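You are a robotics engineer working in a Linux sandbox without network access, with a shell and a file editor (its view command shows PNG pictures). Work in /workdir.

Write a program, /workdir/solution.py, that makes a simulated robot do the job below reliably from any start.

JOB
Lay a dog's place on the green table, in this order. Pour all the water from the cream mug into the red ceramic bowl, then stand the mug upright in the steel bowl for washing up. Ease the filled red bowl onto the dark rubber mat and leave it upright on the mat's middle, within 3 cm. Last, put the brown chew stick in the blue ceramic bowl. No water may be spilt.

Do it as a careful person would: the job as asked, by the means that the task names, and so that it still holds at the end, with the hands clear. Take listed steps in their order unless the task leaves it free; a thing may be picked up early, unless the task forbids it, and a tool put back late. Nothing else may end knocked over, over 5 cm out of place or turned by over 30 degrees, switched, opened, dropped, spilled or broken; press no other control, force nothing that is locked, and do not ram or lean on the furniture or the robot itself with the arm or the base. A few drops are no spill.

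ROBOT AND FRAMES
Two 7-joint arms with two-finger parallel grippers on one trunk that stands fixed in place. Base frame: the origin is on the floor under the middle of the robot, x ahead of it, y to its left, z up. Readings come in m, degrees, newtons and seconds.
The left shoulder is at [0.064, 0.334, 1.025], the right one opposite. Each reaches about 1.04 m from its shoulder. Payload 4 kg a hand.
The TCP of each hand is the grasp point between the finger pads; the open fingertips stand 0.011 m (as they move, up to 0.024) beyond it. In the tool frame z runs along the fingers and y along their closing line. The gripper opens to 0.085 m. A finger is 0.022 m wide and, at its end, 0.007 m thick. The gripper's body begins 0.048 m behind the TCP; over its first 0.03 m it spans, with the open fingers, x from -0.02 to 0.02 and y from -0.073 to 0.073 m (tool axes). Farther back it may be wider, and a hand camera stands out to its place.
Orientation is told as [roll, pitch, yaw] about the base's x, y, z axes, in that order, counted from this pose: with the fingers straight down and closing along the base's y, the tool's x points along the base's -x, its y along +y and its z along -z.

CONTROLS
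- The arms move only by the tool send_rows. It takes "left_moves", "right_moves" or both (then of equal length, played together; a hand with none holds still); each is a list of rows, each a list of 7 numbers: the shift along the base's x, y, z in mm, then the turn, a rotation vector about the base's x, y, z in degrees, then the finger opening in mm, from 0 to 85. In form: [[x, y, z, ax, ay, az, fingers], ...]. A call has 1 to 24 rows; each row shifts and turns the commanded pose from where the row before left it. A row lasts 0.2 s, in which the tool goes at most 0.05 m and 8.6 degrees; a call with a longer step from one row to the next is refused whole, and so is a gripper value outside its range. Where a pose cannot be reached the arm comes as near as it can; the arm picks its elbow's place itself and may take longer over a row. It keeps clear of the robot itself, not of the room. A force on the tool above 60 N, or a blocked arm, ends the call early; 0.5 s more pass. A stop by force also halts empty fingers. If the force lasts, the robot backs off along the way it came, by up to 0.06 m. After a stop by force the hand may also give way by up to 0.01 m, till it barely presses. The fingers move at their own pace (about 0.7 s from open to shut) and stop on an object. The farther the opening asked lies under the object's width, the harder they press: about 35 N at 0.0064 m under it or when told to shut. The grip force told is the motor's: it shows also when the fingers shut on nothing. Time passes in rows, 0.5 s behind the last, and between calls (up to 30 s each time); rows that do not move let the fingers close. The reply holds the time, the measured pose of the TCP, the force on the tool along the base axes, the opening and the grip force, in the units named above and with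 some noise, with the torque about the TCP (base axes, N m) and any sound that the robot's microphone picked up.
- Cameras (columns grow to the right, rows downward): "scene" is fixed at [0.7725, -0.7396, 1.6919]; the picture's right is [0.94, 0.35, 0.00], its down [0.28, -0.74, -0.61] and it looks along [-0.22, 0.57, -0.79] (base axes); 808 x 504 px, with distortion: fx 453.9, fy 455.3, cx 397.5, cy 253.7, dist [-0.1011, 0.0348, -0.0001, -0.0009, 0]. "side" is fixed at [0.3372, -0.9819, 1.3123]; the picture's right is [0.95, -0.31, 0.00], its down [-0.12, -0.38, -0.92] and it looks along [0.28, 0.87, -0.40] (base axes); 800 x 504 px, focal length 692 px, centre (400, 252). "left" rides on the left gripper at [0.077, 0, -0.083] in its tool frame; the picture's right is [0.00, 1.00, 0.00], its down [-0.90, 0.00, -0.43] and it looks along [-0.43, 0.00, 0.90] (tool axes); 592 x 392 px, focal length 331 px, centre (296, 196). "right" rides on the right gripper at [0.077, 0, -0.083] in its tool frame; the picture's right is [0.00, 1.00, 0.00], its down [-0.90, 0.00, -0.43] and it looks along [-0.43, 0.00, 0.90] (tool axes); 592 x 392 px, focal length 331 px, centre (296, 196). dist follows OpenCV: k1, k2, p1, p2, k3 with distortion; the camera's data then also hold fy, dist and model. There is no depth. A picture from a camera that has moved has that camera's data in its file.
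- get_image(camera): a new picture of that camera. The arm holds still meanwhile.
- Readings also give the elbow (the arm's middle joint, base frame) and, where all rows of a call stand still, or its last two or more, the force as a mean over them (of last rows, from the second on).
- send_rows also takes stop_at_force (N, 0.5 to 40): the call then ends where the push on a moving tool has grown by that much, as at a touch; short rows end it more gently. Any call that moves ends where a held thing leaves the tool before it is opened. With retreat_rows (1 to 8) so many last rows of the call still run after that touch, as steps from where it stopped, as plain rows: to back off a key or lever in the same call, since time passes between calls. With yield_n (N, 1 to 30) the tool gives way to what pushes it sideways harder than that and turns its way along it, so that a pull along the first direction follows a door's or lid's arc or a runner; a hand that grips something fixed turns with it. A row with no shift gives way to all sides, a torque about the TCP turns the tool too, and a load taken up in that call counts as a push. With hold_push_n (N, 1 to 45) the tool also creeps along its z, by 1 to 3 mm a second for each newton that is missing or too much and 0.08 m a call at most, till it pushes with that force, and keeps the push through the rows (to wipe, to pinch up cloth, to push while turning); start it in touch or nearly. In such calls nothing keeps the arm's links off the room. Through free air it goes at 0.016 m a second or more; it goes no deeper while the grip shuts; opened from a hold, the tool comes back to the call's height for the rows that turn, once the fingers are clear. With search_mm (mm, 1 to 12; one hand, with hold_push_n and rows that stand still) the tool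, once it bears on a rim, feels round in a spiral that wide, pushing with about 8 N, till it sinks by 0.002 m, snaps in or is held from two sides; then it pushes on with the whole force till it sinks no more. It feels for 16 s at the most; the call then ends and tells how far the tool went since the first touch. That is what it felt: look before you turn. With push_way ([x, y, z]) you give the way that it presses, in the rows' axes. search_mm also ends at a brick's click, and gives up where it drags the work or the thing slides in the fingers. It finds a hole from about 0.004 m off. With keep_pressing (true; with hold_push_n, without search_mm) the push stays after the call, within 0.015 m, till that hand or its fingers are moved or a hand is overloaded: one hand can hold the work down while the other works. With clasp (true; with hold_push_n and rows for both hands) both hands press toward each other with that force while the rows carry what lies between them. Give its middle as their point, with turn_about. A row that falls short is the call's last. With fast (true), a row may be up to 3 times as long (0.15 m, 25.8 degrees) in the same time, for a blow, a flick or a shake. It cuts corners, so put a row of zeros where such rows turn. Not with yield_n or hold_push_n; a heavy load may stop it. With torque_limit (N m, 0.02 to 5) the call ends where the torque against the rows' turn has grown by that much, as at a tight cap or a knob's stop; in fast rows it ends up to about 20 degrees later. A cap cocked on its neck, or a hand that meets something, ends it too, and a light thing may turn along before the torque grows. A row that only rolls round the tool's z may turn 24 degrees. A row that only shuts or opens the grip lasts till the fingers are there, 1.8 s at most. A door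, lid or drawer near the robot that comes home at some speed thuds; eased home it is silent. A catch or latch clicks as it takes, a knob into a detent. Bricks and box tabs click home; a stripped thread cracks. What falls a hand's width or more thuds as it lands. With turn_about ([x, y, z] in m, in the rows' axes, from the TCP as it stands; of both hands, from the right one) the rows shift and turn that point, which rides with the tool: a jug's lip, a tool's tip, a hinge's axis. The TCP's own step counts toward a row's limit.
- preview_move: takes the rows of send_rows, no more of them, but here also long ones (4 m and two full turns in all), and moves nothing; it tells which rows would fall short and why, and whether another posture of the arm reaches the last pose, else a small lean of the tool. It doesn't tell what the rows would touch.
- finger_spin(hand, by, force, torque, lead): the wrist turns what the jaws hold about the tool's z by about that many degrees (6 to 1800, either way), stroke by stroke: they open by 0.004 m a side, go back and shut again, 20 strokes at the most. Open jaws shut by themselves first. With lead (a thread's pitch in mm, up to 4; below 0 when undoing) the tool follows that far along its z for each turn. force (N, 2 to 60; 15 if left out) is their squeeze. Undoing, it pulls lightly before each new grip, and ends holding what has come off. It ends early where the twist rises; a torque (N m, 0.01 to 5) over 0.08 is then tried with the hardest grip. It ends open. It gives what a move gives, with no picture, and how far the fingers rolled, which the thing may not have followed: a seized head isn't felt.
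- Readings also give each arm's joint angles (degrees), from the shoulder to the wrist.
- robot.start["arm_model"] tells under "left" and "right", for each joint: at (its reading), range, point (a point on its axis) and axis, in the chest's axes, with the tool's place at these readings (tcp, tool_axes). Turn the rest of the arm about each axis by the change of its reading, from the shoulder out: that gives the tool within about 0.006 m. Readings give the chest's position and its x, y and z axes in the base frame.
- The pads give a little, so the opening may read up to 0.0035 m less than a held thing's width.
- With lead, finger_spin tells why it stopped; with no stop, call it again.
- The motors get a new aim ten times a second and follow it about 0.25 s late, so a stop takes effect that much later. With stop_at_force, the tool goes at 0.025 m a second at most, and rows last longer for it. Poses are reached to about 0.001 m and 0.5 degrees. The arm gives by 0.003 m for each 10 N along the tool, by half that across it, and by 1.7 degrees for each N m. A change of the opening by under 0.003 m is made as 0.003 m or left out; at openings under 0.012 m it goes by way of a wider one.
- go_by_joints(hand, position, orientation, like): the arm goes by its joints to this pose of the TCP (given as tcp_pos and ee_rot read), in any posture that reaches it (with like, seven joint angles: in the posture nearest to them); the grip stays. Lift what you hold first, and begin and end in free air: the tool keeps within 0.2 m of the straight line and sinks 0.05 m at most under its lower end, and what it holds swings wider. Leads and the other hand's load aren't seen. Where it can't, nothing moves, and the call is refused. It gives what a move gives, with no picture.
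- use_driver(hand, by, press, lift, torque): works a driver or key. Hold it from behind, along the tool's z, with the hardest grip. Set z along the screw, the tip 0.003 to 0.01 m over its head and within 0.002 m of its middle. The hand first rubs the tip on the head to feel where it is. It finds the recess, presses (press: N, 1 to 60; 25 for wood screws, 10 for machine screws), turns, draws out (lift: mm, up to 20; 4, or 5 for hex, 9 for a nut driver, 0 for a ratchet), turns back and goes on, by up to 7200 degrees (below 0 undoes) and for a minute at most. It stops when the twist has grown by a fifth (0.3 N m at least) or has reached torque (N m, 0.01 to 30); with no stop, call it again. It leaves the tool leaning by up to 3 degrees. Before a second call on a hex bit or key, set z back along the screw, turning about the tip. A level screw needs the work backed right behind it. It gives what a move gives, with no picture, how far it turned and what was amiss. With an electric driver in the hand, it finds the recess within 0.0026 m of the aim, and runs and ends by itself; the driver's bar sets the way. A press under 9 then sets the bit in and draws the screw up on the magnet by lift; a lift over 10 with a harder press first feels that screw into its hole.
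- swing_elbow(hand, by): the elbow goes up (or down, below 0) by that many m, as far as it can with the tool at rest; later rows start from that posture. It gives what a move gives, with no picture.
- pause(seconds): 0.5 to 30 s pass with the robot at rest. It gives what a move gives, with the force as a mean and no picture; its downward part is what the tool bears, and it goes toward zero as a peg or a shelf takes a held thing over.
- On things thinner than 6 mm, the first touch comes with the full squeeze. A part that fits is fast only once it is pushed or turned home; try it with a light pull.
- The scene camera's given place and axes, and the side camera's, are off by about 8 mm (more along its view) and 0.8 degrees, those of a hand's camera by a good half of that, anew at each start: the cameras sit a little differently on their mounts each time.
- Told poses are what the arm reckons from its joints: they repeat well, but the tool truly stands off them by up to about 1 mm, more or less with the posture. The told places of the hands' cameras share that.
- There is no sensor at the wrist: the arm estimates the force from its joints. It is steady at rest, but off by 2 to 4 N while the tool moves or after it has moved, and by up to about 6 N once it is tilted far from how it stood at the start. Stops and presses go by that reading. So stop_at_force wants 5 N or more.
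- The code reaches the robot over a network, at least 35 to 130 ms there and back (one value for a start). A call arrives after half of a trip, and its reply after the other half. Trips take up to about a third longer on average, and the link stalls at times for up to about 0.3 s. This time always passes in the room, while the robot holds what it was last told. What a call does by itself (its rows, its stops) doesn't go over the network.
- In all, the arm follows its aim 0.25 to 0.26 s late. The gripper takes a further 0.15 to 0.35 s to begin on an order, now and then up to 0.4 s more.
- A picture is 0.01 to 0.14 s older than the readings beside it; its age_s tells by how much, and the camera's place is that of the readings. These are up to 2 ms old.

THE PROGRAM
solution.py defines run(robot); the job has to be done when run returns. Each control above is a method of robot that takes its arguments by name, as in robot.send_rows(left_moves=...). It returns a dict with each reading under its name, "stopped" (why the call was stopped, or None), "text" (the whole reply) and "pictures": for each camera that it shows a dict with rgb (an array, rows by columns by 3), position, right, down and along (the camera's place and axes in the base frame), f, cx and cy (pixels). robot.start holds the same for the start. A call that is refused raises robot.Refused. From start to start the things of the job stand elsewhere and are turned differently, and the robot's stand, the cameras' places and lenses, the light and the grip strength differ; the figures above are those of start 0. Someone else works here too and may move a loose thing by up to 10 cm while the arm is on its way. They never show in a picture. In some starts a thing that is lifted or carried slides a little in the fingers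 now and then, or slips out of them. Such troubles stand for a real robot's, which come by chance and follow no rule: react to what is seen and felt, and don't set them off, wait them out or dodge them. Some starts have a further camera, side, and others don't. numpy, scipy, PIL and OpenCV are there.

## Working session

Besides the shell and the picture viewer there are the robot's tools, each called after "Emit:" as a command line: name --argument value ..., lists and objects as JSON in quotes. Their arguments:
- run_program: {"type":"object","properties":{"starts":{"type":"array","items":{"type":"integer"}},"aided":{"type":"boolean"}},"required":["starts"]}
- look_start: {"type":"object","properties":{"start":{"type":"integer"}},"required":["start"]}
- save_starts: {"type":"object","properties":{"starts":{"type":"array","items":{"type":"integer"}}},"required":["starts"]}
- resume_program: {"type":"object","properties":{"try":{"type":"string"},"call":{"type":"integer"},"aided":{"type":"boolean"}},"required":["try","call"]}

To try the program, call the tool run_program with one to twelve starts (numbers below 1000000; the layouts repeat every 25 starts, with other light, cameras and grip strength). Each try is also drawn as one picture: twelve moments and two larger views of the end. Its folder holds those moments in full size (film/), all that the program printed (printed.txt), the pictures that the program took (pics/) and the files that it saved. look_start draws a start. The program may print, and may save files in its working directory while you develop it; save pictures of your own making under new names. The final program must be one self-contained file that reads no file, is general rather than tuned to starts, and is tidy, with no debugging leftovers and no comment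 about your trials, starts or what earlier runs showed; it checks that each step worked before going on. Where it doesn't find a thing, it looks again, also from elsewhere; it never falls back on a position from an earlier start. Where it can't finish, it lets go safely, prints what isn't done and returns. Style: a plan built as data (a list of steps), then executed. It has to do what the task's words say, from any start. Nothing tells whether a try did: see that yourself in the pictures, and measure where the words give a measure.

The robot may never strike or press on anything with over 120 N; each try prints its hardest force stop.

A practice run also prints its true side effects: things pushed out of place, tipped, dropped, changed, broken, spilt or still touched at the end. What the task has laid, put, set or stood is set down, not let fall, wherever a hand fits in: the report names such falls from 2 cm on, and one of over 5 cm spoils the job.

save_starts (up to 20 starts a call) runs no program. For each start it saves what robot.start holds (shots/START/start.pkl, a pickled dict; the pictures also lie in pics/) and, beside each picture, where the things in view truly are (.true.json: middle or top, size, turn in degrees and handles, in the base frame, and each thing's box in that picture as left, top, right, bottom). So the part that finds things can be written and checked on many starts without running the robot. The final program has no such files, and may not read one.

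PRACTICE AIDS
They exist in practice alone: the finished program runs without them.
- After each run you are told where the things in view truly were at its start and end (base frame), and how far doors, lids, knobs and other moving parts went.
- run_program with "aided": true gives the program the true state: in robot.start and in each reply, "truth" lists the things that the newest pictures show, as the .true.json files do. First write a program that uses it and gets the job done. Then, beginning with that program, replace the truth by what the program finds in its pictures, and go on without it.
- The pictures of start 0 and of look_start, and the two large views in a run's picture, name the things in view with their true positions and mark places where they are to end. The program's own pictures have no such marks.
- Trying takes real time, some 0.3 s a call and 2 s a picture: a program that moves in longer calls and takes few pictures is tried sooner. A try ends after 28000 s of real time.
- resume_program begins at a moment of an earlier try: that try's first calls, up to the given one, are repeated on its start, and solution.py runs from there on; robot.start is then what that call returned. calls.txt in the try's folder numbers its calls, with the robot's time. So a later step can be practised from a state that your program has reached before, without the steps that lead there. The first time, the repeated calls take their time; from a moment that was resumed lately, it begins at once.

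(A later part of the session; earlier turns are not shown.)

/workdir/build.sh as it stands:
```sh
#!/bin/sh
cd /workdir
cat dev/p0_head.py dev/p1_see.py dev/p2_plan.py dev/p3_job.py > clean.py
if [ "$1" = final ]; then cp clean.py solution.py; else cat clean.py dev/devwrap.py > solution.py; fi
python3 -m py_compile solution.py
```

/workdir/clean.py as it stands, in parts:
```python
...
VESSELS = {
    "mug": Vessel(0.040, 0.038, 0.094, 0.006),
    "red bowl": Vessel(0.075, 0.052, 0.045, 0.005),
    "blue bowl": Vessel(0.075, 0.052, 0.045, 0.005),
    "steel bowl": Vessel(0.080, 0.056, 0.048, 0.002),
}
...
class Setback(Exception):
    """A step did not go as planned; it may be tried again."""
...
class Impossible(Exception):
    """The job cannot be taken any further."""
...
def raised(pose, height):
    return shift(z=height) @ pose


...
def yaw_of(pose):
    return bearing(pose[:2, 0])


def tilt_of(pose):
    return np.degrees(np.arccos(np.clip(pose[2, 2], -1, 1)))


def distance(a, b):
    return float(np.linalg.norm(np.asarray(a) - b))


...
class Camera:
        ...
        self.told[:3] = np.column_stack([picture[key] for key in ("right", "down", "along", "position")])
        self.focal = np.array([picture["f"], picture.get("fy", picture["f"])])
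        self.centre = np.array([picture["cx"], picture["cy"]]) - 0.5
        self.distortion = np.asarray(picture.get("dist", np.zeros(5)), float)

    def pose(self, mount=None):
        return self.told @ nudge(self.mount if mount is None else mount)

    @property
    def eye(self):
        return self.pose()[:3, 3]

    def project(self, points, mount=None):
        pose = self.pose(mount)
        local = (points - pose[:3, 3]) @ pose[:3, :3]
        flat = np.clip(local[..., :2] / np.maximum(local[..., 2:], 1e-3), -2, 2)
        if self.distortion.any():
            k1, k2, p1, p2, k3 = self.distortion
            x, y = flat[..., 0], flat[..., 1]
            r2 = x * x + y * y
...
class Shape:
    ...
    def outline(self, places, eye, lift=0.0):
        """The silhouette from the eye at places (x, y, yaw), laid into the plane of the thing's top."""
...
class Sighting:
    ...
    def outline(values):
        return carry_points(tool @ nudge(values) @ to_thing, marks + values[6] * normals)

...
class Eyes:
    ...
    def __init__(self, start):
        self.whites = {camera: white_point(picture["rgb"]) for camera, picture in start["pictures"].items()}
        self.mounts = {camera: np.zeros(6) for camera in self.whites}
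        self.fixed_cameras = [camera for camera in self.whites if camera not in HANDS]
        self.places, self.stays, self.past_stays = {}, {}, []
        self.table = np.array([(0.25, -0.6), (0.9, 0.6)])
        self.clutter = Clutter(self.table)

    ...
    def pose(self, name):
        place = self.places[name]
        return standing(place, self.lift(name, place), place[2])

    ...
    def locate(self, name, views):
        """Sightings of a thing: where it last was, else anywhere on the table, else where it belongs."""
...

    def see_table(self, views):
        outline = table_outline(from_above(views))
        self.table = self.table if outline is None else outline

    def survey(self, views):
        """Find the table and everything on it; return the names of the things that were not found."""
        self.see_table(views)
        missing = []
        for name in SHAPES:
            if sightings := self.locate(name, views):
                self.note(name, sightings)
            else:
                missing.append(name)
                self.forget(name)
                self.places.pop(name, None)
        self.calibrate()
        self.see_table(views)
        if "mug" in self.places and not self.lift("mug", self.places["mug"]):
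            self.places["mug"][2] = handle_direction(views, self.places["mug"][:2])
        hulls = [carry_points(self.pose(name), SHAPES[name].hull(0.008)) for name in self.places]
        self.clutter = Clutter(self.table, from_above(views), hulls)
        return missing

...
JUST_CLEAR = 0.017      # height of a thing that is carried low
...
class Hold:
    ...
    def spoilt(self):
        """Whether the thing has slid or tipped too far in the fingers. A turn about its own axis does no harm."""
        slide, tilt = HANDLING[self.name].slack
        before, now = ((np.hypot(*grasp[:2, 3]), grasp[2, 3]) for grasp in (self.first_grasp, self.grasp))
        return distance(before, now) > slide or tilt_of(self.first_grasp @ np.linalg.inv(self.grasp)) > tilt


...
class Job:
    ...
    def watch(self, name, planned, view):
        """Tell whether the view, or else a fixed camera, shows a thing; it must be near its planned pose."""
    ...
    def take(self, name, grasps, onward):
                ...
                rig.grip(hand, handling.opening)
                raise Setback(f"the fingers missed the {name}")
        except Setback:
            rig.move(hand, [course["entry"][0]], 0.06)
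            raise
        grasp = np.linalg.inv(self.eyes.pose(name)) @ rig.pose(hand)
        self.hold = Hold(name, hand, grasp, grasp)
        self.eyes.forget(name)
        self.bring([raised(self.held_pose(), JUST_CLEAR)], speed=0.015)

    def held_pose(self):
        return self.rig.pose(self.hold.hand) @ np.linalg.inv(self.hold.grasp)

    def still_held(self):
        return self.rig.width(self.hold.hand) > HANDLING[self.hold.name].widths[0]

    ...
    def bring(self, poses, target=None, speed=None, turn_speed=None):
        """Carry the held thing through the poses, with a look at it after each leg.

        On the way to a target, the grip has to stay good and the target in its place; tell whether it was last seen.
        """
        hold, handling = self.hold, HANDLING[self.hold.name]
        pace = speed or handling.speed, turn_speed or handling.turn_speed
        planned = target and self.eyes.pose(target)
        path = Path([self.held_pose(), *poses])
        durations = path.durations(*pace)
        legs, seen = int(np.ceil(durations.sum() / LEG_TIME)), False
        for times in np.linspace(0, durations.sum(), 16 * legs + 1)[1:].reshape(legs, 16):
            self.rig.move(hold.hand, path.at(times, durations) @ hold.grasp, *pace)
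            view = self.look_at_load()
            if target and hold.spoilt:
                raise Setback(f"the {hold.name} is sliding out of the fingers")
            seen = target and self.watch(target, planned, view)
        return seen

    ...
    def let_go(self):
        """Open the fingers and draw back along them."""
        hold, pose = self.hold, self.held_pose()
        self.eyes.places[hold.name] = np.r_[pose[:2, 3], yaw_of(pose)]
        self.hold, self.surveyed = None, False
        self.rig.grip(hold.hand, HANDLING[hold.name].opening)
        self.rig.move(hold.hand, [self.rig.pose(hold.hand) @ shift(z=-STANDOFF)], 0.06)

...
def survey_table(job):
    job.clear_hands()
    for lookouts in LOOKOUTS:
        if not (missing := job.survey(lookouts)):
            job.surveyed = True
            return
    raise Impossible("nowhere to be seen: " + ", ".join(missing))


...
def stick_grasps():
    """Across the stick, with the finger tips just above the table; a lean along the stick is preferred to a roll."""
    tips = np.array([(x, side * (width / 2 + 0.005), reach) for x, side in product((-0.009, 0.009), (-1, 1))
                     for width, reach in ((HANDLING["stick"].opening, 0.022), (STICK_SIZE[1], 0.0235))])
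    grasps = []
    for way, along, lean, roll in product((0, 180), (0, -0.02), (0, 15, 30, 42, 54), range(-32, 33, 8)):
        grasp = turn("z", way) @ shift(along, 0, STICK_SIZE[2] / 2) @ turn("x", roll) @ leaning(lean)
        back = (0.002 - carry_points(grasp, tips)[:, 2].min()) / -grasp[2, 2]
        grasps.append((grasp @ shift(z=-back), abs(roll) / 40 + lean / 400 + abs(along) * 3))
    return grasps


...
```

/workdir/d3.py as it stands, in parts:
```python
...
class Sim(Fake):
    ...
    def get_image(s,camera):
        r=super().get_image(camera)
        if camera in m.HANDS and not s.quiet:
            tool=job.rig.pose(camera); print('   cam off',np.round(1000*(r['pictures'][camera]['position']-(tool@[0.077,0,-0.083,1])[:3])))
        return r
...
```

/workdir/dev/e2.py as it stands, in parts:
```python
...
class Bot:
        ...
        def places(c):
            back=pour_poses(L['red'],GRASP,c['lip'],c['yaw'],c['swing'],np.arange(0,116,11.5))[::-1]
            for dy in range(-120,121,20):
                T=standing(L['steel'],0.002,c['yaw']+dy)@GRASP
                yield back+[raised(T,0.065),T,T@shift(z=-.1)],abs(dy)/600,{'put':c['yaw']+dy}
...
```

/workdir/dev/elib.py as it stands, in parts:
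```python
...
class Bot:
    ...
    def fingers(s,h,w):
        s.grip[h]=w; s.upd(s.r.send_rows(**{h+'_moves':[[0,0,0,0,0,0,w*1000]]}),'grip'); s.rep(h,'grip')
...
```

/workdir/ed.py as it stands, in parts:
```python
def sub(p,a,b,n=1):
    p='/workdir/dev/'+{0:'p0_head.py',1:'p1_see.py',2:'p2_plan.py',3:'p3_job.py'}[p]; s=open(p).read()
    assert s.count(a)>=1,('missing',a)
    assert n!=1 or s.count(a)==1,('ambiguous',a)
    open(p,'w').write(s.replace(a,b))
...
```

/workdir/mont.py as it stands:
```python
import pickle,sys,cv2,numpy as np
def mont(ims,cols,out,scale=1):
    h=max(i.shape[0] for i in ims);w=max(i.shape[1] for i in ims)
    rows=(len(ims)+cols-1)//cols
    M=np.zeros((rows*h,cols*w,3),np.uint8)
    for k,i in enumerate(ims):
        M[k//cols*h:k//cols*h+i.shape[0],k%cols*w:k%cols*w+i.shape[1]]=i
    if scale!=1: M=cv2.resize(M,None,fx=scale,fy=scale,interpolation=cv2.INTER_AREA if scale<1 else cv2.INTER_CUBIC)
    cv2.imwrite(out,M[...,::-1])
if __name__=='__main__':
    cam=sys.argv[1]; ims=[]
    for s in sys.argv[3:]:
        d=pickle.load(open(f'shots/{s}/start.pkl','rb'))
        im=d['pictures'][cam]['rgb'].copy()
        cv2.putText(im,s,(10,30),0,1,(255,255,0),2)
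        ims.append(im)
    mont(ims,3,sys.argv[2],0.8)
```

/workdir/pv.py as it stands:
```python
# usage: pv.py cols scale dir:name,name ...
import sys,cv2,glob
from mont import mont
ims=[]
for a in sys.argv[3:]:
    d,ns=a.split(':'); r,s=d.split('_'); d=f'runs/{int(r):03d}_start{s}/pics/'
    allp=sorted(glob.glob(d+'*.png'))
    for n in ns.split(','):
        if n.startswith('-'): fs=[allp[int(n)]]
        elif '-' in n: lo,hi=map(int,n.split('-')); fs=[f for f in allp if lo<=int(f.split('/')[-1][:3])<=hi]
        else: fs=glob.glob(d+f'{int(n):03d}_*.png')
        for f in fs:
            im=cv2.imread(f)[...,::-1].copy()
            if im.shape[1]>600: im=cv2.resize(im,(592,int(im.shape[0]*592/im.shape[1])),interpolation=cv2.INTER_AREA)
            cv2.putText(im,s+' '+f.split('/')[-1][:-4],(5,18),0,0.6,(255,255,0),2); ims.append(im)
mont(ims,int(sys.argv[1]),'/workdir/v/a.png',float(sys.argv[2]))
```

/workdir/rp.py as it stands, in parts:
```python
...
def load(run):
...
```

View /workdir/v/b.png

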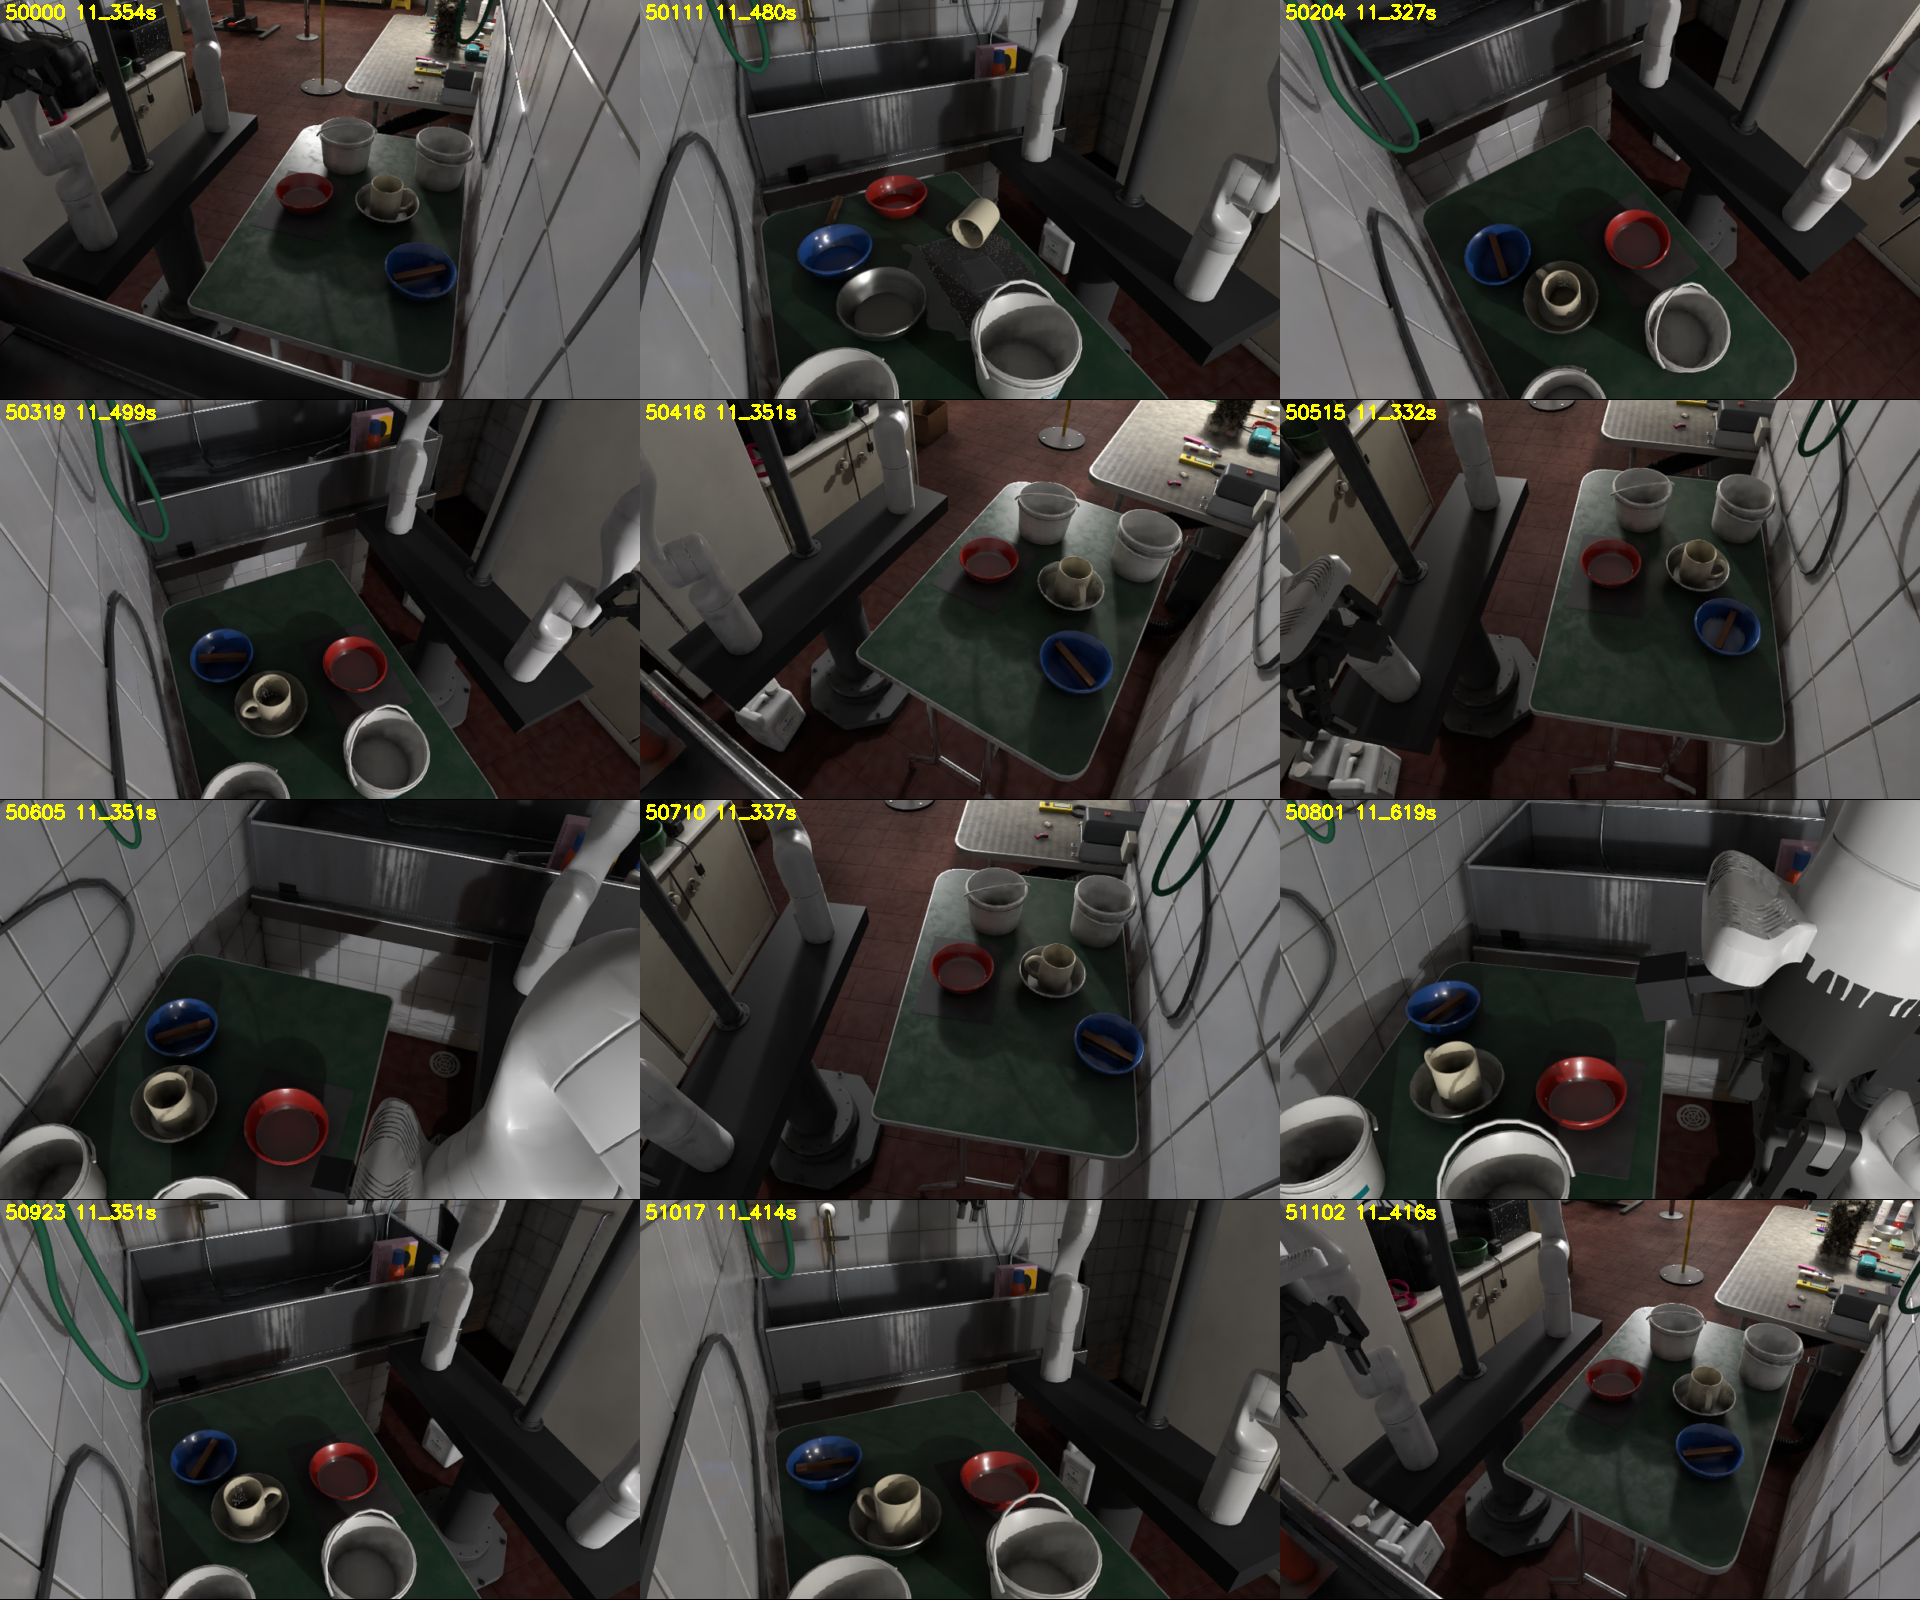

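```bash
cd /workdir && python3 pv.py 4 0.8 38_50801:244,246,248,250,252,264,266,269,282,284,286,289; for n in 244 246 248 250 252 277 279 282 284 286; do cat runs/038_start50801/pics/${n}_right.json; echo; done
```

```text
{"position": [0.7873, -0.0693, 0.9977], "right": [0.8277, -0.3851, 0.4081], "down": [-0.5403, -0.7432, 0.3947], "along": [0.1513, -0.5472, -0.8232], "f": 331.3, "cx": 296.0, "cy": 196.0, "age_s": 0.033}
{"position": [0.8027, -0.0746, 0.965], "right": [0.8245, -0.3923, 0.4078], "down": [-0.5465, -0.7387, 0.3944], "along": [0.1465, -0.548, -0.8235], "f": 331.3, "cx": 296.0, "cy": 196.0, "age_s": 0.036}
{"position": [0.8104, -0.0783, 0.9428], "right": [0.8245, -0.3919, 0.4083], "down": [-0.5465, -0.7387, 0.3945], "along": [0.147, -0.5483, -0.8233], "f": 331.3, "cx": 296.0, "cy": 196.0, "age_s": 0.034}
{"position": [0.8191, -0.0821, 0.9244], "right": [0.8254, -0.3956, 0.4028], "down": [-0.5456, -0.7422, 0.3893], "along": [0.1449, -0.5411, -0.8284], "f": 331.3, "cx": 296.0, "cy": 196.0, "age_s": 0.027}
{"position": [0.8261, -0.0851, 0.9062], "right": [0.8253, -0.3918, 0.4066], "down": [-0.5456, -0.7391, 0.395], "along": [0.1457, -0.5478, -0.8238], "f": 331.3, "cx": 296.0, "cy": 196.0, "age_s": 0.031}
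{"position": [0.7944, -0.1338, 1.0194], "right": [0.8658, -0.4207, 0.2709], "down": [-0.4736, -0.8637, 0.1722], "along": [0.1616, -0.2774, -0.9471], "f": 331.3, "cx": 296.0, "cy": 196.0, "age_s": 0.016}
{"position": [0.8074, -0.1284, 0.9865], "right": [0.8698, -0.4098, 0.2748], "down": [-0.4653, -0.8666, 0.1805], "along": [0.1642, -0.2848, -0.9444], "f": 331.3, "cx": 296.0, "cy": 196.0, "age_s": 0.024}
{"position": [0.8155, -0.1244, 0.9634], "right": [0.8638, -0.4183, 0.281], "down": [-0.4746, -0.8626, 0.175], "along": [0.1692, -0.2845, -0.9436], "f": 331.3, "cx": 296.0, "cy": 196.0, "age_s": 0.048}
{"position": [0.822, -0.1246, 0.944], "right": [0.8678, -0.4134, 0.2757], "down": [-0.4672, -0.8676, 0.1698], "along": [0.169, -0.2761, -0.9461], "f": 331.3, "cx": 296.0, "cy": 196.0, "age_s": 0.022}
{"position": [0.8288, -0.1208, 0.9266], "right": [0.8673, -0.4122, 0.2792], "down": [-0.4684, -0.8657, 0.1767], "along": [0.1689, -0.284, -0.9438], "f": 331.3, "cx": 296.0, "cy": 196.0, "age_s": 0.029}
```

View /workdir/v/a.png

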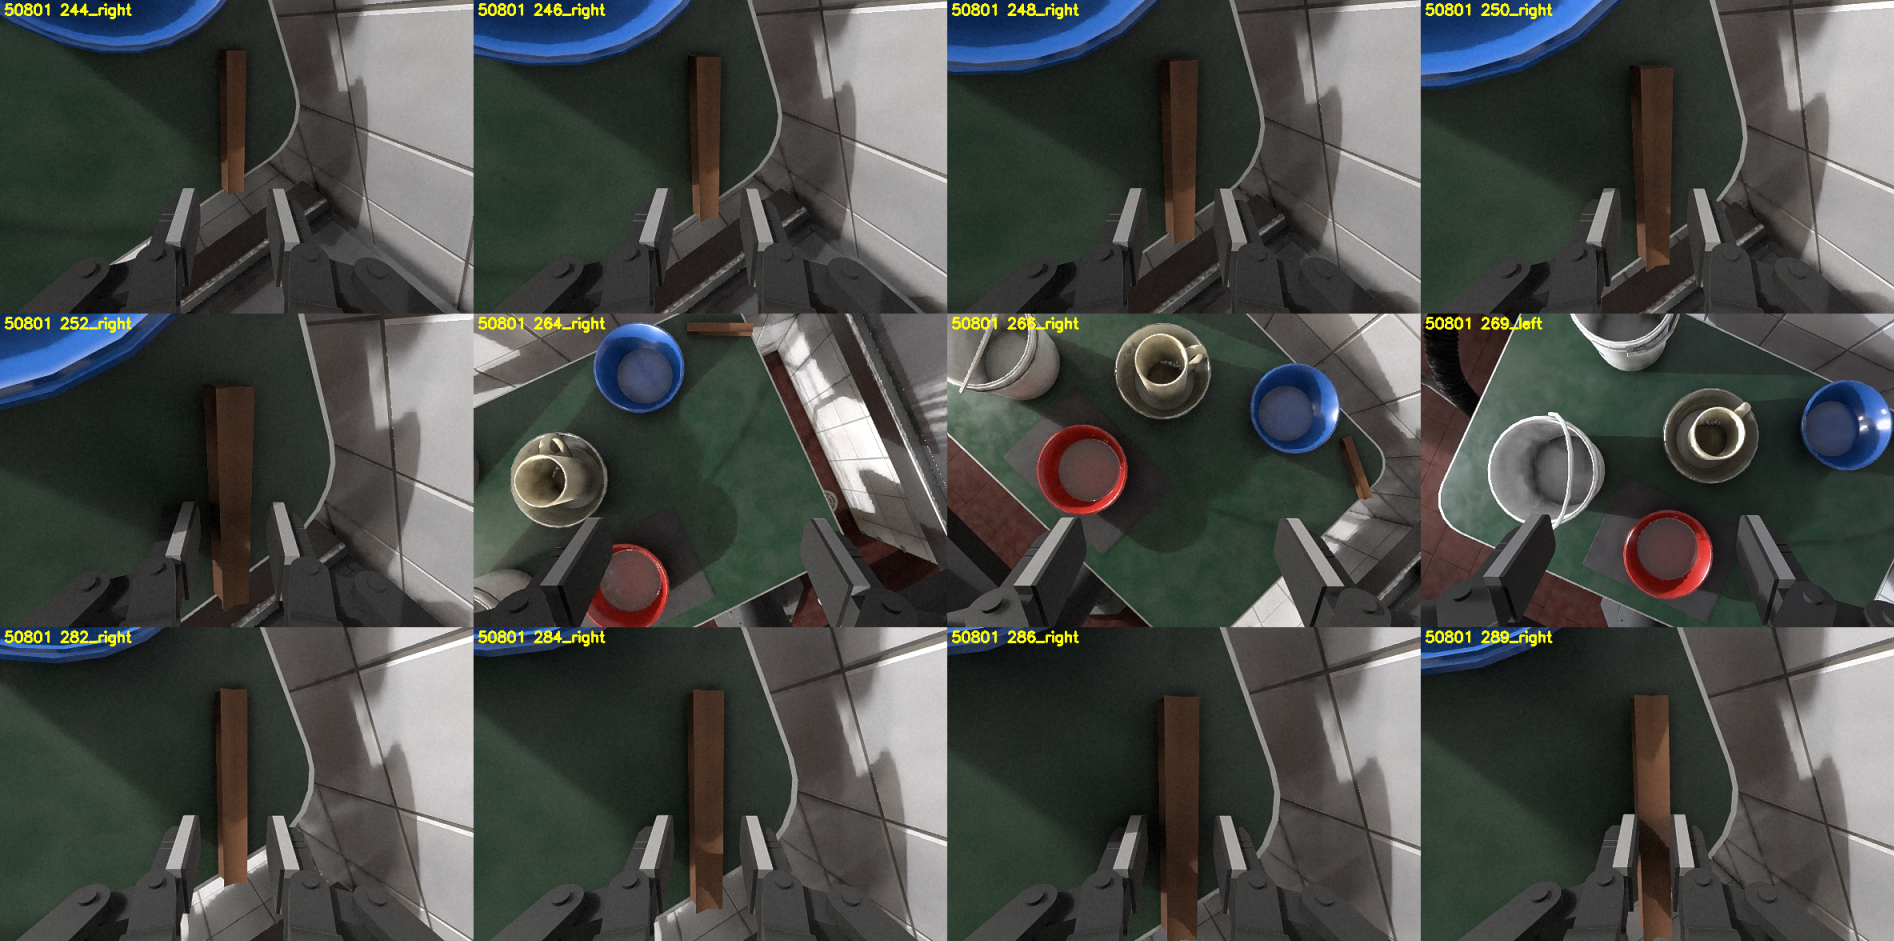

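```bash
cd /workdir && cat > solution.py <<'E'
def run(robot):
    s = robot.start
    print({k: v for k, v in s.items() if k.startswith('right_') or k == 'stopped'})
    robot.get_image(camera='right')
    r = robot.pause(seconds=1.0)
    print({k: v for k, v in r.items() if k.startswith('right_') or k == 'stopped'})
E
```

```text
(no output)
```

Emit:
resume_program --try "038_start50801" --call 220

```text
start 50801: the program ran to its end; ended at 470 s after 2 calls; force stops 0; side effects: stick is still touched; picture: runs/040_start50801/film.png
truly, at the start (base frame, m): mug middle [0.406, -0.036, 0.847], turned -85.0 degrees; dog bowl middle [0.589, -0.088, 0.822], turned -56.0 degrees; dog bowl middle [0.705, 0.19, 0.824], turned 180.0 degrees; counter mat middle [0.485, 0.17, 0.801], turned -90.0 degrees; chew stick middle [0.832, -0.172, 0.807], turned 65.0 degrees; dog bowl middle [0.822, -0.014, 0.822], turned 96.0 degrees; coat mask pail handle middle [0.554, 0.365, 0.937], turned to 42.3 degrees (shut -100.0, open 100.0); coat mask pail middle [0.54, 0.4, 0.856], turned -158.0 degrees; folding grooming table middle [0.623, 0.19, 0.4], turned 180.0 degrees
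truly, at the end (base frame, m): mug middle [0.721, 0.18, 0.851], turned -22.0 degrees; dog bowl middle [0.489, 0.169, 0.824], turned -55.0 degrees; dog bowl middle [0.705, 0.19, 0.824], turned 180.0 degrees; counter mat middle [0.485, 0.17, 0.801], turned -90.0 degrees; chew stick middle [0.836, -0.174, 0.807], turned 65.0 degrees; dog bowl middle [0.822, -0.014, 0.822], turned 96.0 degrees; coat mask pail handle middle [0.554, 0.365, 0.937], turned to 42.3 degrees (shut -100.0, open 100.0); folding grooming table middle [0.623, 0.19, 0.4], turned 180.0 degrees
truly, parts that move: coat mask pail handle turns from -100 (shut) to 100 (open) degrees: 42.3 at the start, 42.3 to 42.3 on the way, 42.3 at the end; bath front flap turns from 0 (shut) to 88 (open) degrees: -0 at the start, -0 to -0 on the way, -0 at the end; coat balm pail handle turns from -100 (shut) to 100 (open) degrees: 100 at the start, 100 to 100 on the way, 100 at the end
{'stopped': None, 'right_tcp_pos': [0.822, -0.1696, 0.8334], 'right_ee_rot': [24.2, -0.3, -115.6], 'right_wrist_force': [-0.6, 1.9, 2.6], 'right_mean force': [0.01, 2.28, 1.72], 'right_moment': [-0.26, -0.03, -0.01], 'right_opening': 0.0104, 'right_gripper_force': 0.1, 'right_joint angles': [9.3, 68.5, -33.0, 40.2, -126.4, -65.0, -153.4], 'right_elbow': [0.4461, -0.2731, 1.1819]}
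{'stopped': None, 'right_tcp_pos': [0.8221, -0.1696, 0.8334], 'right_ee_rot': [24.2, -0.3, -115.6], 'right_wrist_force': [-0.4, 2.0, 2.5], 'right_mean force': [-0.48, 1.89, 2.57], 'right_moment': [-0.26, -0.03, -0.01], 'right_opening': 0.0108, 'right_gripper_force': 0.1, 'right_joint angles': [9.3, 68.5, -33.0, 40.2, -126.4, -65.0, -153.4], 'right_elbow': [0.4461, -0.2731, 1.1819]}
```

```bash
cd /workdir && cp old/final_v4.py solution.py; ls runs | tail -2; ls runs/039*/pics | tail
```

```text
038_start51102
040_start50801ls: cannot access 'runs/039*/pics': No such file or directory
```

```bash
cd /workdir; cmp solution.py old/final_v4.py && echo "solution.py = v4"; ls runs/040_start50801/pics runs/040_start50801/film; cat ed.py; python3 pv.py 2 1.3 38_50801:252 40_50801:-1
```

```text
solution.py = v4
runs/040_start50801/film:
00_0s.png
01_26s.png
02_52s.png
03_78s.png
04_100s.png
05_135s.png
06_173s.png
07_219s.png
08_258s.png
09_325s.png
10_385s.png
11_470s.png

runs/040_start50801/pics:
260_right.json
260_right.png
def sub(p,a,b,n=1):
    p='/workdir/dev/'+{0:'p0_head.py',1:'p1_see.py',2:'p2_plan.py',3:'p3_job.py'}[p]; s=open(p).read()
    assert s.count(a)>=1,('missing',a)
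    assert n!=1 or s.count(a)==1,('ambiguous',a)
    open(p,'w').write(s.replace(a,b))
def between(p,a,b,new):
    p='/workdir/dev/'+{0:'p0_head.py',1:'p1_see.py',2:'p2_plan.py',3:'p3_job.py'}[p]; s=open(p).read()
    i=s.index(a); j=s.index(b,i); open(p,'w').write(s[:i]+new+s[j:])
```

View /workdir/v/a.png

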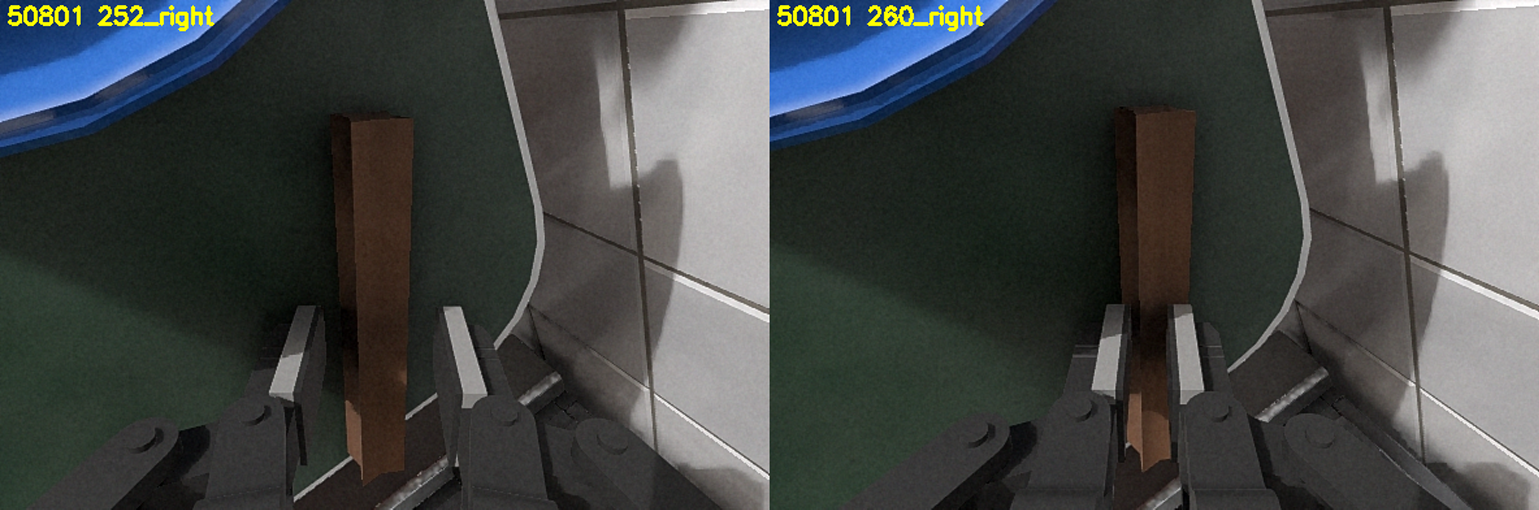

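```bash
cd /workdir && cat runs/040_start50801/pics/260_right.json; echo; cat > st.py <<'E'
import glob,pickle,numpy as np
from scipy.spatial.transform import Rotation as R
rows=[]
for f in sorted(glob.glob('runs/0[123]*/log.pkl')):
    if int(f[5:8])<19: continue
    L=[]
    with open(f,'rb') as h:
        try:
            while True:
                n,k,r=pickle.load(h); r.pop('pictures',None); L.append((n,k,r))
        except Exception: pass
    st={}
    for n,k,r in L:
        if n=='send_rows' and 'refused' not in r:
            key=[x for x in k if x.endswith('_moves')][0]; hand=key[:-6]
            if len(k[key])==1 and abs(k[key][0][6]-11)<0.1:
                M=R.from_euler('xyz',st[hand+'_ee_rot'],degrees=True).as_matrix()
                roll=np.degrees(np.arcsin(abs(M[2,1]))); lean=np.degrees(np.arcsin(abs(M[2,0])))
                rows.append((round(roll),f[5:-8],round(lean),st[hand+'_tcp_pos'][2],r[hand+'_tcp_pos'][2],r[hand+'_opening'],r[hand+'_gripper_force'],st[hand+'_wrist_force'][2],r[hand+'_wrist_force'][2]))
        st.update(r)
for r in sorted(rows): print('roll %2d %-16s lean %2d z %.4f -> %.4f open %.4f grip %4.1f fz %4.1f -> %4.1f'%r)
E
python3 st.py | awk '$2>0 || NR%5==0'; cat rob.py
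```

```text
{"position": [0.8255, -0.0853, 0.9078], "right": [0.8233, -0.3913, 0.4112], "down": [-0.5483, -0.7356, 0.3978], "along": [0.1468, -0.553, -0.8201], "f": 331.3, "cx": 296.0, "cy": 196.0, "age_s": 0.032}
roll  0 021_start55      lean 30 z 0.8272 -> 0.8269 open 0.0148 grip 17.7 fz -0.1 ->  0.0
roll  0 022_start52      lean 30 z 0.8272 -> 0.8267 open 0.0152 grip  9.8 fz -0.5 -> -0.7
roll  0 024_start21      lean 30 z 0.8276 -> 0.8284 open 0.0147 grip 18.7 fz  0.2 ->  2.3
roll  0 025_start47      lean 30 z 0.8280 -> 0.8286 open 0.0149 grip 16.1 fz -0.3 ->  1.5
roll  0 035_start41011   lean 15 z 0.8266 -> 0.8269 open 0.0151 grip 12.8 fz -1.3 -> -1.4
roll  8 019_start18      lean 30 z 0.8288 -> 0.8293 open 0.0151 grip 13.5 fz -0.5 -> -0.9
roll  8 019_start29      lean 15 z 0.8285 -> 0.8296 open 0.0152 grip 11.2 fz  1.5 ->  3.2
roll  8 021_start40      lean 15 z 0.8285 -> 0.8285 open 0.0152 grip 15.3 fz -2.5 -> -1.0
roll  8 021_start50      lean 30 z 0.8278 -> 0.8289 open 0.0152 grip 12.8 fz  0.4 ->  0.4
roll  8 021_start53      lean 30 z 0.8282 -> 0.8297 open 0.0148 grip 18.4 fz  0.6 ->  2.0
roll  8 021_start56      lean 29 z 0.8279 -> 0.8289 open 0.0152 grip 14.9 fz  2.2 ->  2.8
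roll  8 022_start50      lean 30 z 0.8285 -> 0.8287 open 0.0152 grip 13.0 fz  1.5 ->  0.7
roll  8 022_start50      lean 30 z 0.8919 -> 0.8919 open 0.0112 grip  0.2 fz  0.4 ->  0.3
roll  8 022_start56      lean 29 z 0.8283 -> 0.8287 open 0.0152 grip 15.0 fz  0.1 ->  1.2
roll  8 022_start56      lean 30 z 0.8914 -> 0.8914 open 0.0113 grip  0.0 fz -0.8 -> -0.7
roll  8 025_start1003    lean 30 z 0.8315 -> 0.8313 open 0.0151 grip 12.6 fz  3.9 ->  3.1
roll  8 025_start1006    lean 30 z 0.8289 -> 0.8293 open 0.0152 grip 11.6 fz  0.2 ->  2.8
roll  8 025_start1018    lean 30 z 0.8284 -> 0.8281 open 0.0150 grip 11.9 fz  1.5 ->  2.9
roll  8 025_start48      lean 29 z 0.8286 -> 0.8287 open 0.0151 grip 10.3 fz  0.9 ->  1.4
roll  8 033_start30000   lean 30 z 0.8288 -> 0.8290 open 0.0148 grip 16.2 fz  0.2 ->  1.1
roll  8 033_start30004   lean 15 z 0.8281 -> 0.8295 open 0.0151 grip 12.6 fz  0.5 ->  2.4
roll  8 033_start30016   lean 15 z 0.8290 -> 0.8299 open 0.0149 grip 17.0 fz -3.0 -> -1.3
roll  8 033_start30023   lean 30 z 0.8288 -> 0.8298 open 0.0152 grip 14.8 fz  0.9 ->  1.4
roll  8 035_start40802   lean 30 z 0.8281 -> 0.8285 open 0.0148 grip 22.5 fz -0.2 -> -0.4
roll 16 019_start38      lean 15 z 0.8308 -> 0.8317 open 0.0165 grip 14.1 fz -0.4 ->  1.6
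roll 16 019_start38      lean 15 z 0.8313 -> 0.8325 open 0.0165 grip 12.9 fz -1.4 ->  0.9
roll 16 021_start41      lean 28 z 0.8306 -> 0.8327 open 0.0160 grip 13.9 fz -0.3 ->  3.6
roll 16 021_start51      lean 14 z 0.8304 -> 0.8316 open 0.0163 grip 19.8 fz -0.5 ->  0.7
roll 16 021_start51      lean 14 z 0.8305 -> 0.8315 open 0.0163 grip 19.8 fz -0.5 ->  3.1
roll 16 025_start1001    lean 14 z 0.8299 -> 0.8325 open 0.0160 grip 17.8 fz  0.0 ->  2.7
roll 16 025_start1012    lean  0 z 0.8289 -> 0.8288 open 0.0170 grip 16.0 fz  0.6 ->  0.6
roll 16 033_start30001   lean 15 z 0.8304 -> 0.8325 open 0.0163 grip 21.4 fz  0.9 ->  1.9
roll 24 022_start54      lean  0 z 0.8308 -> 0.8311 open 0.0168 grip 21.1 fz -0.4 -> -1.3
roll 24 022_start54      lean  0 z 0.8314 -> 0.8311 open 0.0171 grip 21.5 fz  0.1 ->  0.0
roll 24 022_start54      lean  4 z 0.8898 -> 0.8899 open 0.0107 grip  0.3 fz  1.3 ->  1.3
from rp2 import *
import io,contextlib
m=mod(sys.argv[1]); C=sum((pickle.load(open(f'/tmp/c{i}.pkl','rb')) for i in (1,2,3)),[])
f=Fake('034','41011'); job=m.Job(f)
with contextlib.redirect_stdout(io.StringIO()): job.clear_hands()
parked=dict(job.rig.state); res=[]
for c in C:
    e=job.eyes; e.places=c['places']; e.table=c['table']; e.clutter.corner=c['corner']; e.clutter.gaps=c['gaps']; n=c['name']; job.hold=None
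    if len(sys.argv)>3 and n not in sys.argv[3]: continue
    gr,on={'mug':(m.mug_grasps,lambda c:m.ways_to_steel_bowl(job,m.ways_to_pour(job,c))),'red bowl':(m.bowl_grasps,lambda c:m.ways_to_mat(job,c)),'stick':(m.stick_grasps,lambda c:m.ways_to_blue_bowl(job,c))}[n]
    ex=m.extend
    def tag(cs):
        return [m.replace(x,choices={**x.choices,'q':x.joints}) for x in cs]
    cs=[x for h in m.HANDS for x in on(tag(m.best(job.ways_to_take(h,n,gr()),40)))]
    if not cs: print(c['start'],n,'NONE',flush=True); continue
    b=m.best(cs,1)[0]; tool=m.raised(e.pose(n)@b.grasp,m.JUST_CLEAR); q=b['q'][None]
    for _ in range(5): q,_=b.arm.step(q,tool[None])
    ok=[]
    for p in (-4,4):
        g=b.grasp@m.turn('y',p); job.hold=m.Hold(n,b.arm.hand,b.grasp,g)
        r=on([m.Course(b.arm,q[0],tool,g)]); ok.append(round(float(m.best(r,1)[0].ease),2) if r else 0)
    lean=180-m.tilt_of(b.grasp)
    print(c['start'],n,b.arm.hand,'ease %.2f cost %.2f lean %.0f'%(b.ease,b.cost,lean),ok,flush=True); res.append((n,ok))
```

```bash
cd /workdir && ls /tmp/c?.pkl && python3 - <<'E'
from ed import *
sub(3,'''        self.bring([raised(self.held_pose(), JUST_CLEAR)], speed=0.015)
''','''        self.bring([raised(self.held_pose(), JUST_CLEAR)], speed=0.015)
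        self.hold.check()
''')
sub(3,'''    @property
    def spoilt(self):
        """Whether the thing has slid or tipped too far in the fingers. A turn about its own axis does no harm."""
''','''    def check(self):
        """The thing may not have slid or tipped far in the fingers. A turn about its own axis does no harm."""
''')
sub(3,'''        return distance(before, now) > slide or tilt_of(self.first_grasp @ np.linalg.inv(self.grasp)) > tilt
''','''        if distance(before, now) > slide or tilt_of(self.first_grasp @ np.linalg.inv(self.grasp)) > tilt:
            raise Setback(f"the {self.name} is sliding out of the fingers")
''')
sub(3,'''            if target and hold.spoilt:
                raise Setback(f"the {hold.name} is sliding out of the fingers")
            seen = target and self.watch(target, planned, view)
''','''            if target:
                hold.check()
                seen = self.watch(target, planned, view)
''')
sub(3,'''        self.eyes.places[hold.name] = np.r_[pose[:2, 3], yaw_of(pose)]
''','''        self.eyes.places[hold.name] = np.r_[pose[:2, 3], yaw_of(pose)]
        if not self.still_held():
            self.eyes.fallen.add(hold.name)
''')
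sub(3,'''raise Impossible("nowhere to be seen: " + ", ".join(missing))''','''raise Impossible("tipped over or nowhere to be seen: " + ", ".join(missing))''')
sub(1,'''        self.places, self.stays, self.past_stays = {}, {}, []
''','''        self.places, self.stays, self.past_stays, self.fallen = {}, {}, [], set()
''')
sub(1,'''    def see_table(self, views):
''','''    def may_have_tipped(self, name, sightings):
        """A vessel that has fallen counts as upright only if some view shows most of its upright outline."""
        return name in self.fallen and name in VESSELS and max(seen.share for seen in sightings) < 0.58

    def see_table(self, views):
''')
sub(1,'''            if sightings := self.locate(name, views):
''','''            sightings = self.locate(name, views)
            if sightings and not self.may_have_tipped(name, sightings):
''')
sub(3,'abs(roll) / 40 + lean / 400','(roll / 25) ** 2 + lean / 400')
E
./build.sh final; cp old/final_v4.py solution.py
sed -i "s/lean=180-m.tilt_of(b.grasp)/lean=np.degrees(np.arcsin(abs(b.grasp[2,1])))/; s/lean %.0f/roll %.0f/" rob.py
(python3 rob.py old/final_v4.py x stick > /tmp/r4.txt &  python3 rob.py clean.py x stick > /tmp/r5.txt; wait); paste /tmp/r4.txt /tmp/r5.txt | expand -t 64
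```

```text
/tmp/c1.pkl
/tmp/c2.pkl
/tmp/c3.pkl
20 stick right ease 0.79 cost 0.07 roll 0 [0.79, 0.79]          20 stick right ease 0.79 cost 0.07 roll 0 [0.79, 0.79]
20 stick right ease 0.79 cost 0.07 roll 0 [0.79, 0.79]          20 stick right ease 0.79 cost 0.07 roll 0 [0.79, 0.79]
21 stick right ease 0.93 cost 0.07 roll 0 [1.0, 1.0]            21 stick right ease 0.93 cost 0.07 roll 0 [1.0, 1.0]
22 stick right ease 1.00 cost 0.11 roll 0 [1.0, 1.0]            22 stick right ease 1.00 cost 0.11 roll 0 [1.0, 1.0]
23 stick right ease 0.83 cost 0.33 roll 8 [0.67, 0.94]          23 stick right ease 0.83 cost 0.23 roll 8 [0.67, 0.94]
24 stick right ease 1.00 cost 0.10 roll 0 [1.0, 0.91]           24 stick right ease 1.00 cost 0.10 roll 0 [1.0, 0.91]
10013 stick right ease 1.00 cost 0.44 roll 16 [1.0, 1.0]        10013 stick right ease 1.00 cost 0.45 roll 16 [1.0, 1.0]
11014 stick left ease 0.73 cost 0.48 roll 16 [0.82, 0.65]       11014 stick left ease 0.73 cost 0.48 roll 16 [0.82, 0.65]
11014 stick right ease 0.72 cost 0.10 roll 0 [0.68, 0.74]       11014 stick right ease 0.72 cost 0.10 roll 0 [0.68, 0.74]
12016 stick right ease 0.74 cost 0.49 roll 16 [0.66, 0.74]      12016 stick right ease 0.74 cost 0.50 roll 16 [0.66, 0.74]
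13019 stick right ease 0.64 cost 0.28 roll 8 [0.44, 0.74]       13019 stick right ease 0.64 cost 0.18 roll 8 [0.43, 0.74]
2000 stick right ease 0.56 cost 0.10 roll 0 [0.59, 0.87]        2000 stick right ease 0.56 cost 0.10 roll 0 [0.59, 0.87]
3002 stick right ease 0.42 cost 0.14 roll 0 [0.31, 0.51]        3002 stick right ease 0.42 cost 0.14 roll 0 [0.31, 0.51]
3002 stick right ease 0.79 cost 0.07 roll 0 [0.79, 0.79]        3002 stick right ease 0.79 cost 0.07 roll 0 [0.79, 0.79]
4004 stick right ease 0.64 cost 0.44 roll 16 [0.37, 0.74]       4004 stick right ease 0.64 cost 0.45 roll 16 [0.37, 0.74]
5005 stick right ease 0.64 cost 0.09 roll 0 [0.07, 0.74]        5005 stick right ease 0.74 cost 0.19 roll 8 [0.28, 0.74]
6007 stick right ease 1.00 cost 0.07 roll 0 [0.93, 1.0]         6007 stick right ease 1.00 cost 0.07 roll 0 [0.93, 1.0]
7008 stick left ease 1.00 cost 0.09 roll 0 [0.89, 1.0]          7008 stick left ease 1.00 cost 0.09 roll 0 [0.89, 1.0]
8010 stick right ease 0.47 cost 0.53 roll 16 [0.5, 0.51]        8010 stick left ease 0.30 cost 0.21 roll 8 [0.36, 0.46]
8010 stick left ease 0.88 cost 0.31 roll 8 [0.53, 1.0]          8010 stick left ease 0.87 cost 0.21 roll 8 [0.53, 1.0]
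9011 stick right ease 0.74 cost 0.13 roll 0 [0.49, 0.74]        9011 stick right ease 0.74 cost 0.13 roll 0 [0.49, 0.74]
20011 stick right ease 0.74 cost 0.13 roll 0 [0.47, 0.74]       20011 stick right ease 0.74 cost 0.13 roll 0 [0.47, 0.74]
20101 stick right ease 0.53 cost 0.44 roll 16 [0.14, 0.74]      20101 stick right ease 0.53 cost 0.45 roll 16 [0.14, 0.74]
20203 stick right ease 1.00 cost 0.28 roll 8 [1.0, 1.0]         20203 stick right ease 1.00 cost 0.18 roll 8 [1.0, 1.0]
20306 stick right ease 0.83 cost 0.28 roll 8 [0.57, 1.0]        20306 stick right ease 0.84 cost 0.18 roll 8 [0.57, 1.0]
20306 stick right ease 0.85 cost 0.11 roll 0 [0.45, 1.0]        20306 stick right ease 0.85 cost 0.11 roll 0 [0.45, 1.0]
20409 stick right ease 0.74 cost 0.07 roll 0 [0.74, 0.74]       20409 stick right ease 0.74 cost 0.07 roll 0 [0.74, 0.74]
20512 stick right ease 0.74 cost 0.40 roll 16 [0.74, 0.74]      20512 stick right ease 0.74 cost 0.41 roll 16 [0.74, 0.74]
20615 stick right ease 1.00 cost 0.44 roll 16 [1.0, 1.0]        20615 stick right ease 0.82 cost 0.17 roll 8 [0.5, 1.0]
20717 stick right ease 0.64 cost 0.12 roll 0 [0.74, 0.74]       20717 stick right ease 0.74 cost 0.19 roll 8 [0.74, 0.74]
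20818 stick right ease 1.00 cost 0.31 roll 8 [1.0, 1.0]         20818 stick right ease 1.00 cost 0.21 roll 8 [1.0, 1.0]
20920 stick right ease 0.79 cost 0.07 roll 0 [0.79, 0.79]       20920 stick right ease 0.79 cost 0.07 roll 0 [0.79, 0.79]
21022 stick right ease 1.00 cost 0.11 roll 0 [1.0, 1.0]         21022 stick right ease 1.00 cost 0.11 roll 0 [1.0, 1.0]
21124 stick right ease 1.00 cost 0.09 roll 0 [0.98, 1.0]        21124 stick right ease 1.00 cost 0.09 roll 0 [0.98, 1.0]
40020 stick right ease 0.79 cost 0.07 roll 0 [0.79, 0.79]       40020 stick right ease 0.79 cost 0.07 roll 0 [0.79, 0.79]
40108 stick left ease 1.00 cost 0.09 roll 0 [0.89, 1.0]         40108 stick left ease 1.00 cost 0.09 roll 0 [0.89, 1.0]
40210 stick right ease 0.41 cost 0.53 roll 16 [0.43, 0.45]      40210 stick left ease 0.31 cost 0.21 roll 8 [0.27, 0.46]
40313 stick right ease 1.00 cost 0.44 roll 16 [1.0, 1.0]        40313 stick right ease 1.00 cost 0.45 roll 16 [1.0, 1.0]
40313 stick right ease 1.00 cost 0.07 roll 0 [0.93, 1.0]        40313 stick right ease 1.00 cost 0.07 roll 0 [0.93, 1.0]
40414 stick left ease 0.73 cost 0.48 roll 16 [0.82, 0.65]       40414 stick left ease 0.73 cost 0.48 roll 16 [0.82, 0.65]
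40414 stick right ease 0.66 cost 0.10 roll 0 [0.59, 0.74]       40414 stick right ease 0.66 cost 0.10 roll 0 [0.59, 0.74]
40519 stick right ease 0.67 cost 0.31 roll 8 [0.41, 0.74]       40519 stick right ease 0.66 cost 0.21 roll 8 [0.39, 0.74]
40621 stick right ease 0.94 cost 0.09 roll 0 [1.0, 1.0]         40621 stick right ease 0.94 cost 0.09 roll 0 [1.0, 1.0]
40621 stick right ease 1.00 cost 0.09 roll 0 [1.0, 1.0]         40621 stick right ease 1.00 cost 0.09 roll 0 [1.0, 1.0]
40700 stick right ease 0.56 cost 0.10 roll 0 [0.65, 0.91]       40700 stick right ease 0.56 cost 0.10 roll 0 [0.65, 0.91]
40802 stick right ease 0.79 cost 0.28 roll 8 [0.7, 0.79]        40802 stick right ease 0.79 cost 0.18 roll 8 [0.7, 0.79]
40906 stick right ease 1.00 cost 0.10 roll 0 [0.93, 0.91]       40906 stick right ease 1.00 cost 0.10 roll 0 [0.93, 0.91]
41011 stick right ease 0.73 cost 0.13 roll 0 [0.4, 0.74]        41011 stick right ease 0.73 cost 0.13 roll 0 [0.4, 0.74]
41011 stick right ease 0.74 cost 0.13 roll 0 [0.4, 0.74]        41011 stick right ease 0.74 cost 0.13 roll 0 [0.4, 0.74]
41011 stick right ease 0.74 cost 0.13 roll 0 [0.49, 0.74]       41011 stick right ease 0.74 cost 0.13 roll 0 [0.49, 0.74]
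41122 stick right ease 1.00 cost 0.11 roll 0 [1.0, 1.0]         41122 stick right ease 1.00 cost 0.11 roll 0 [1.0, 1.0]
```

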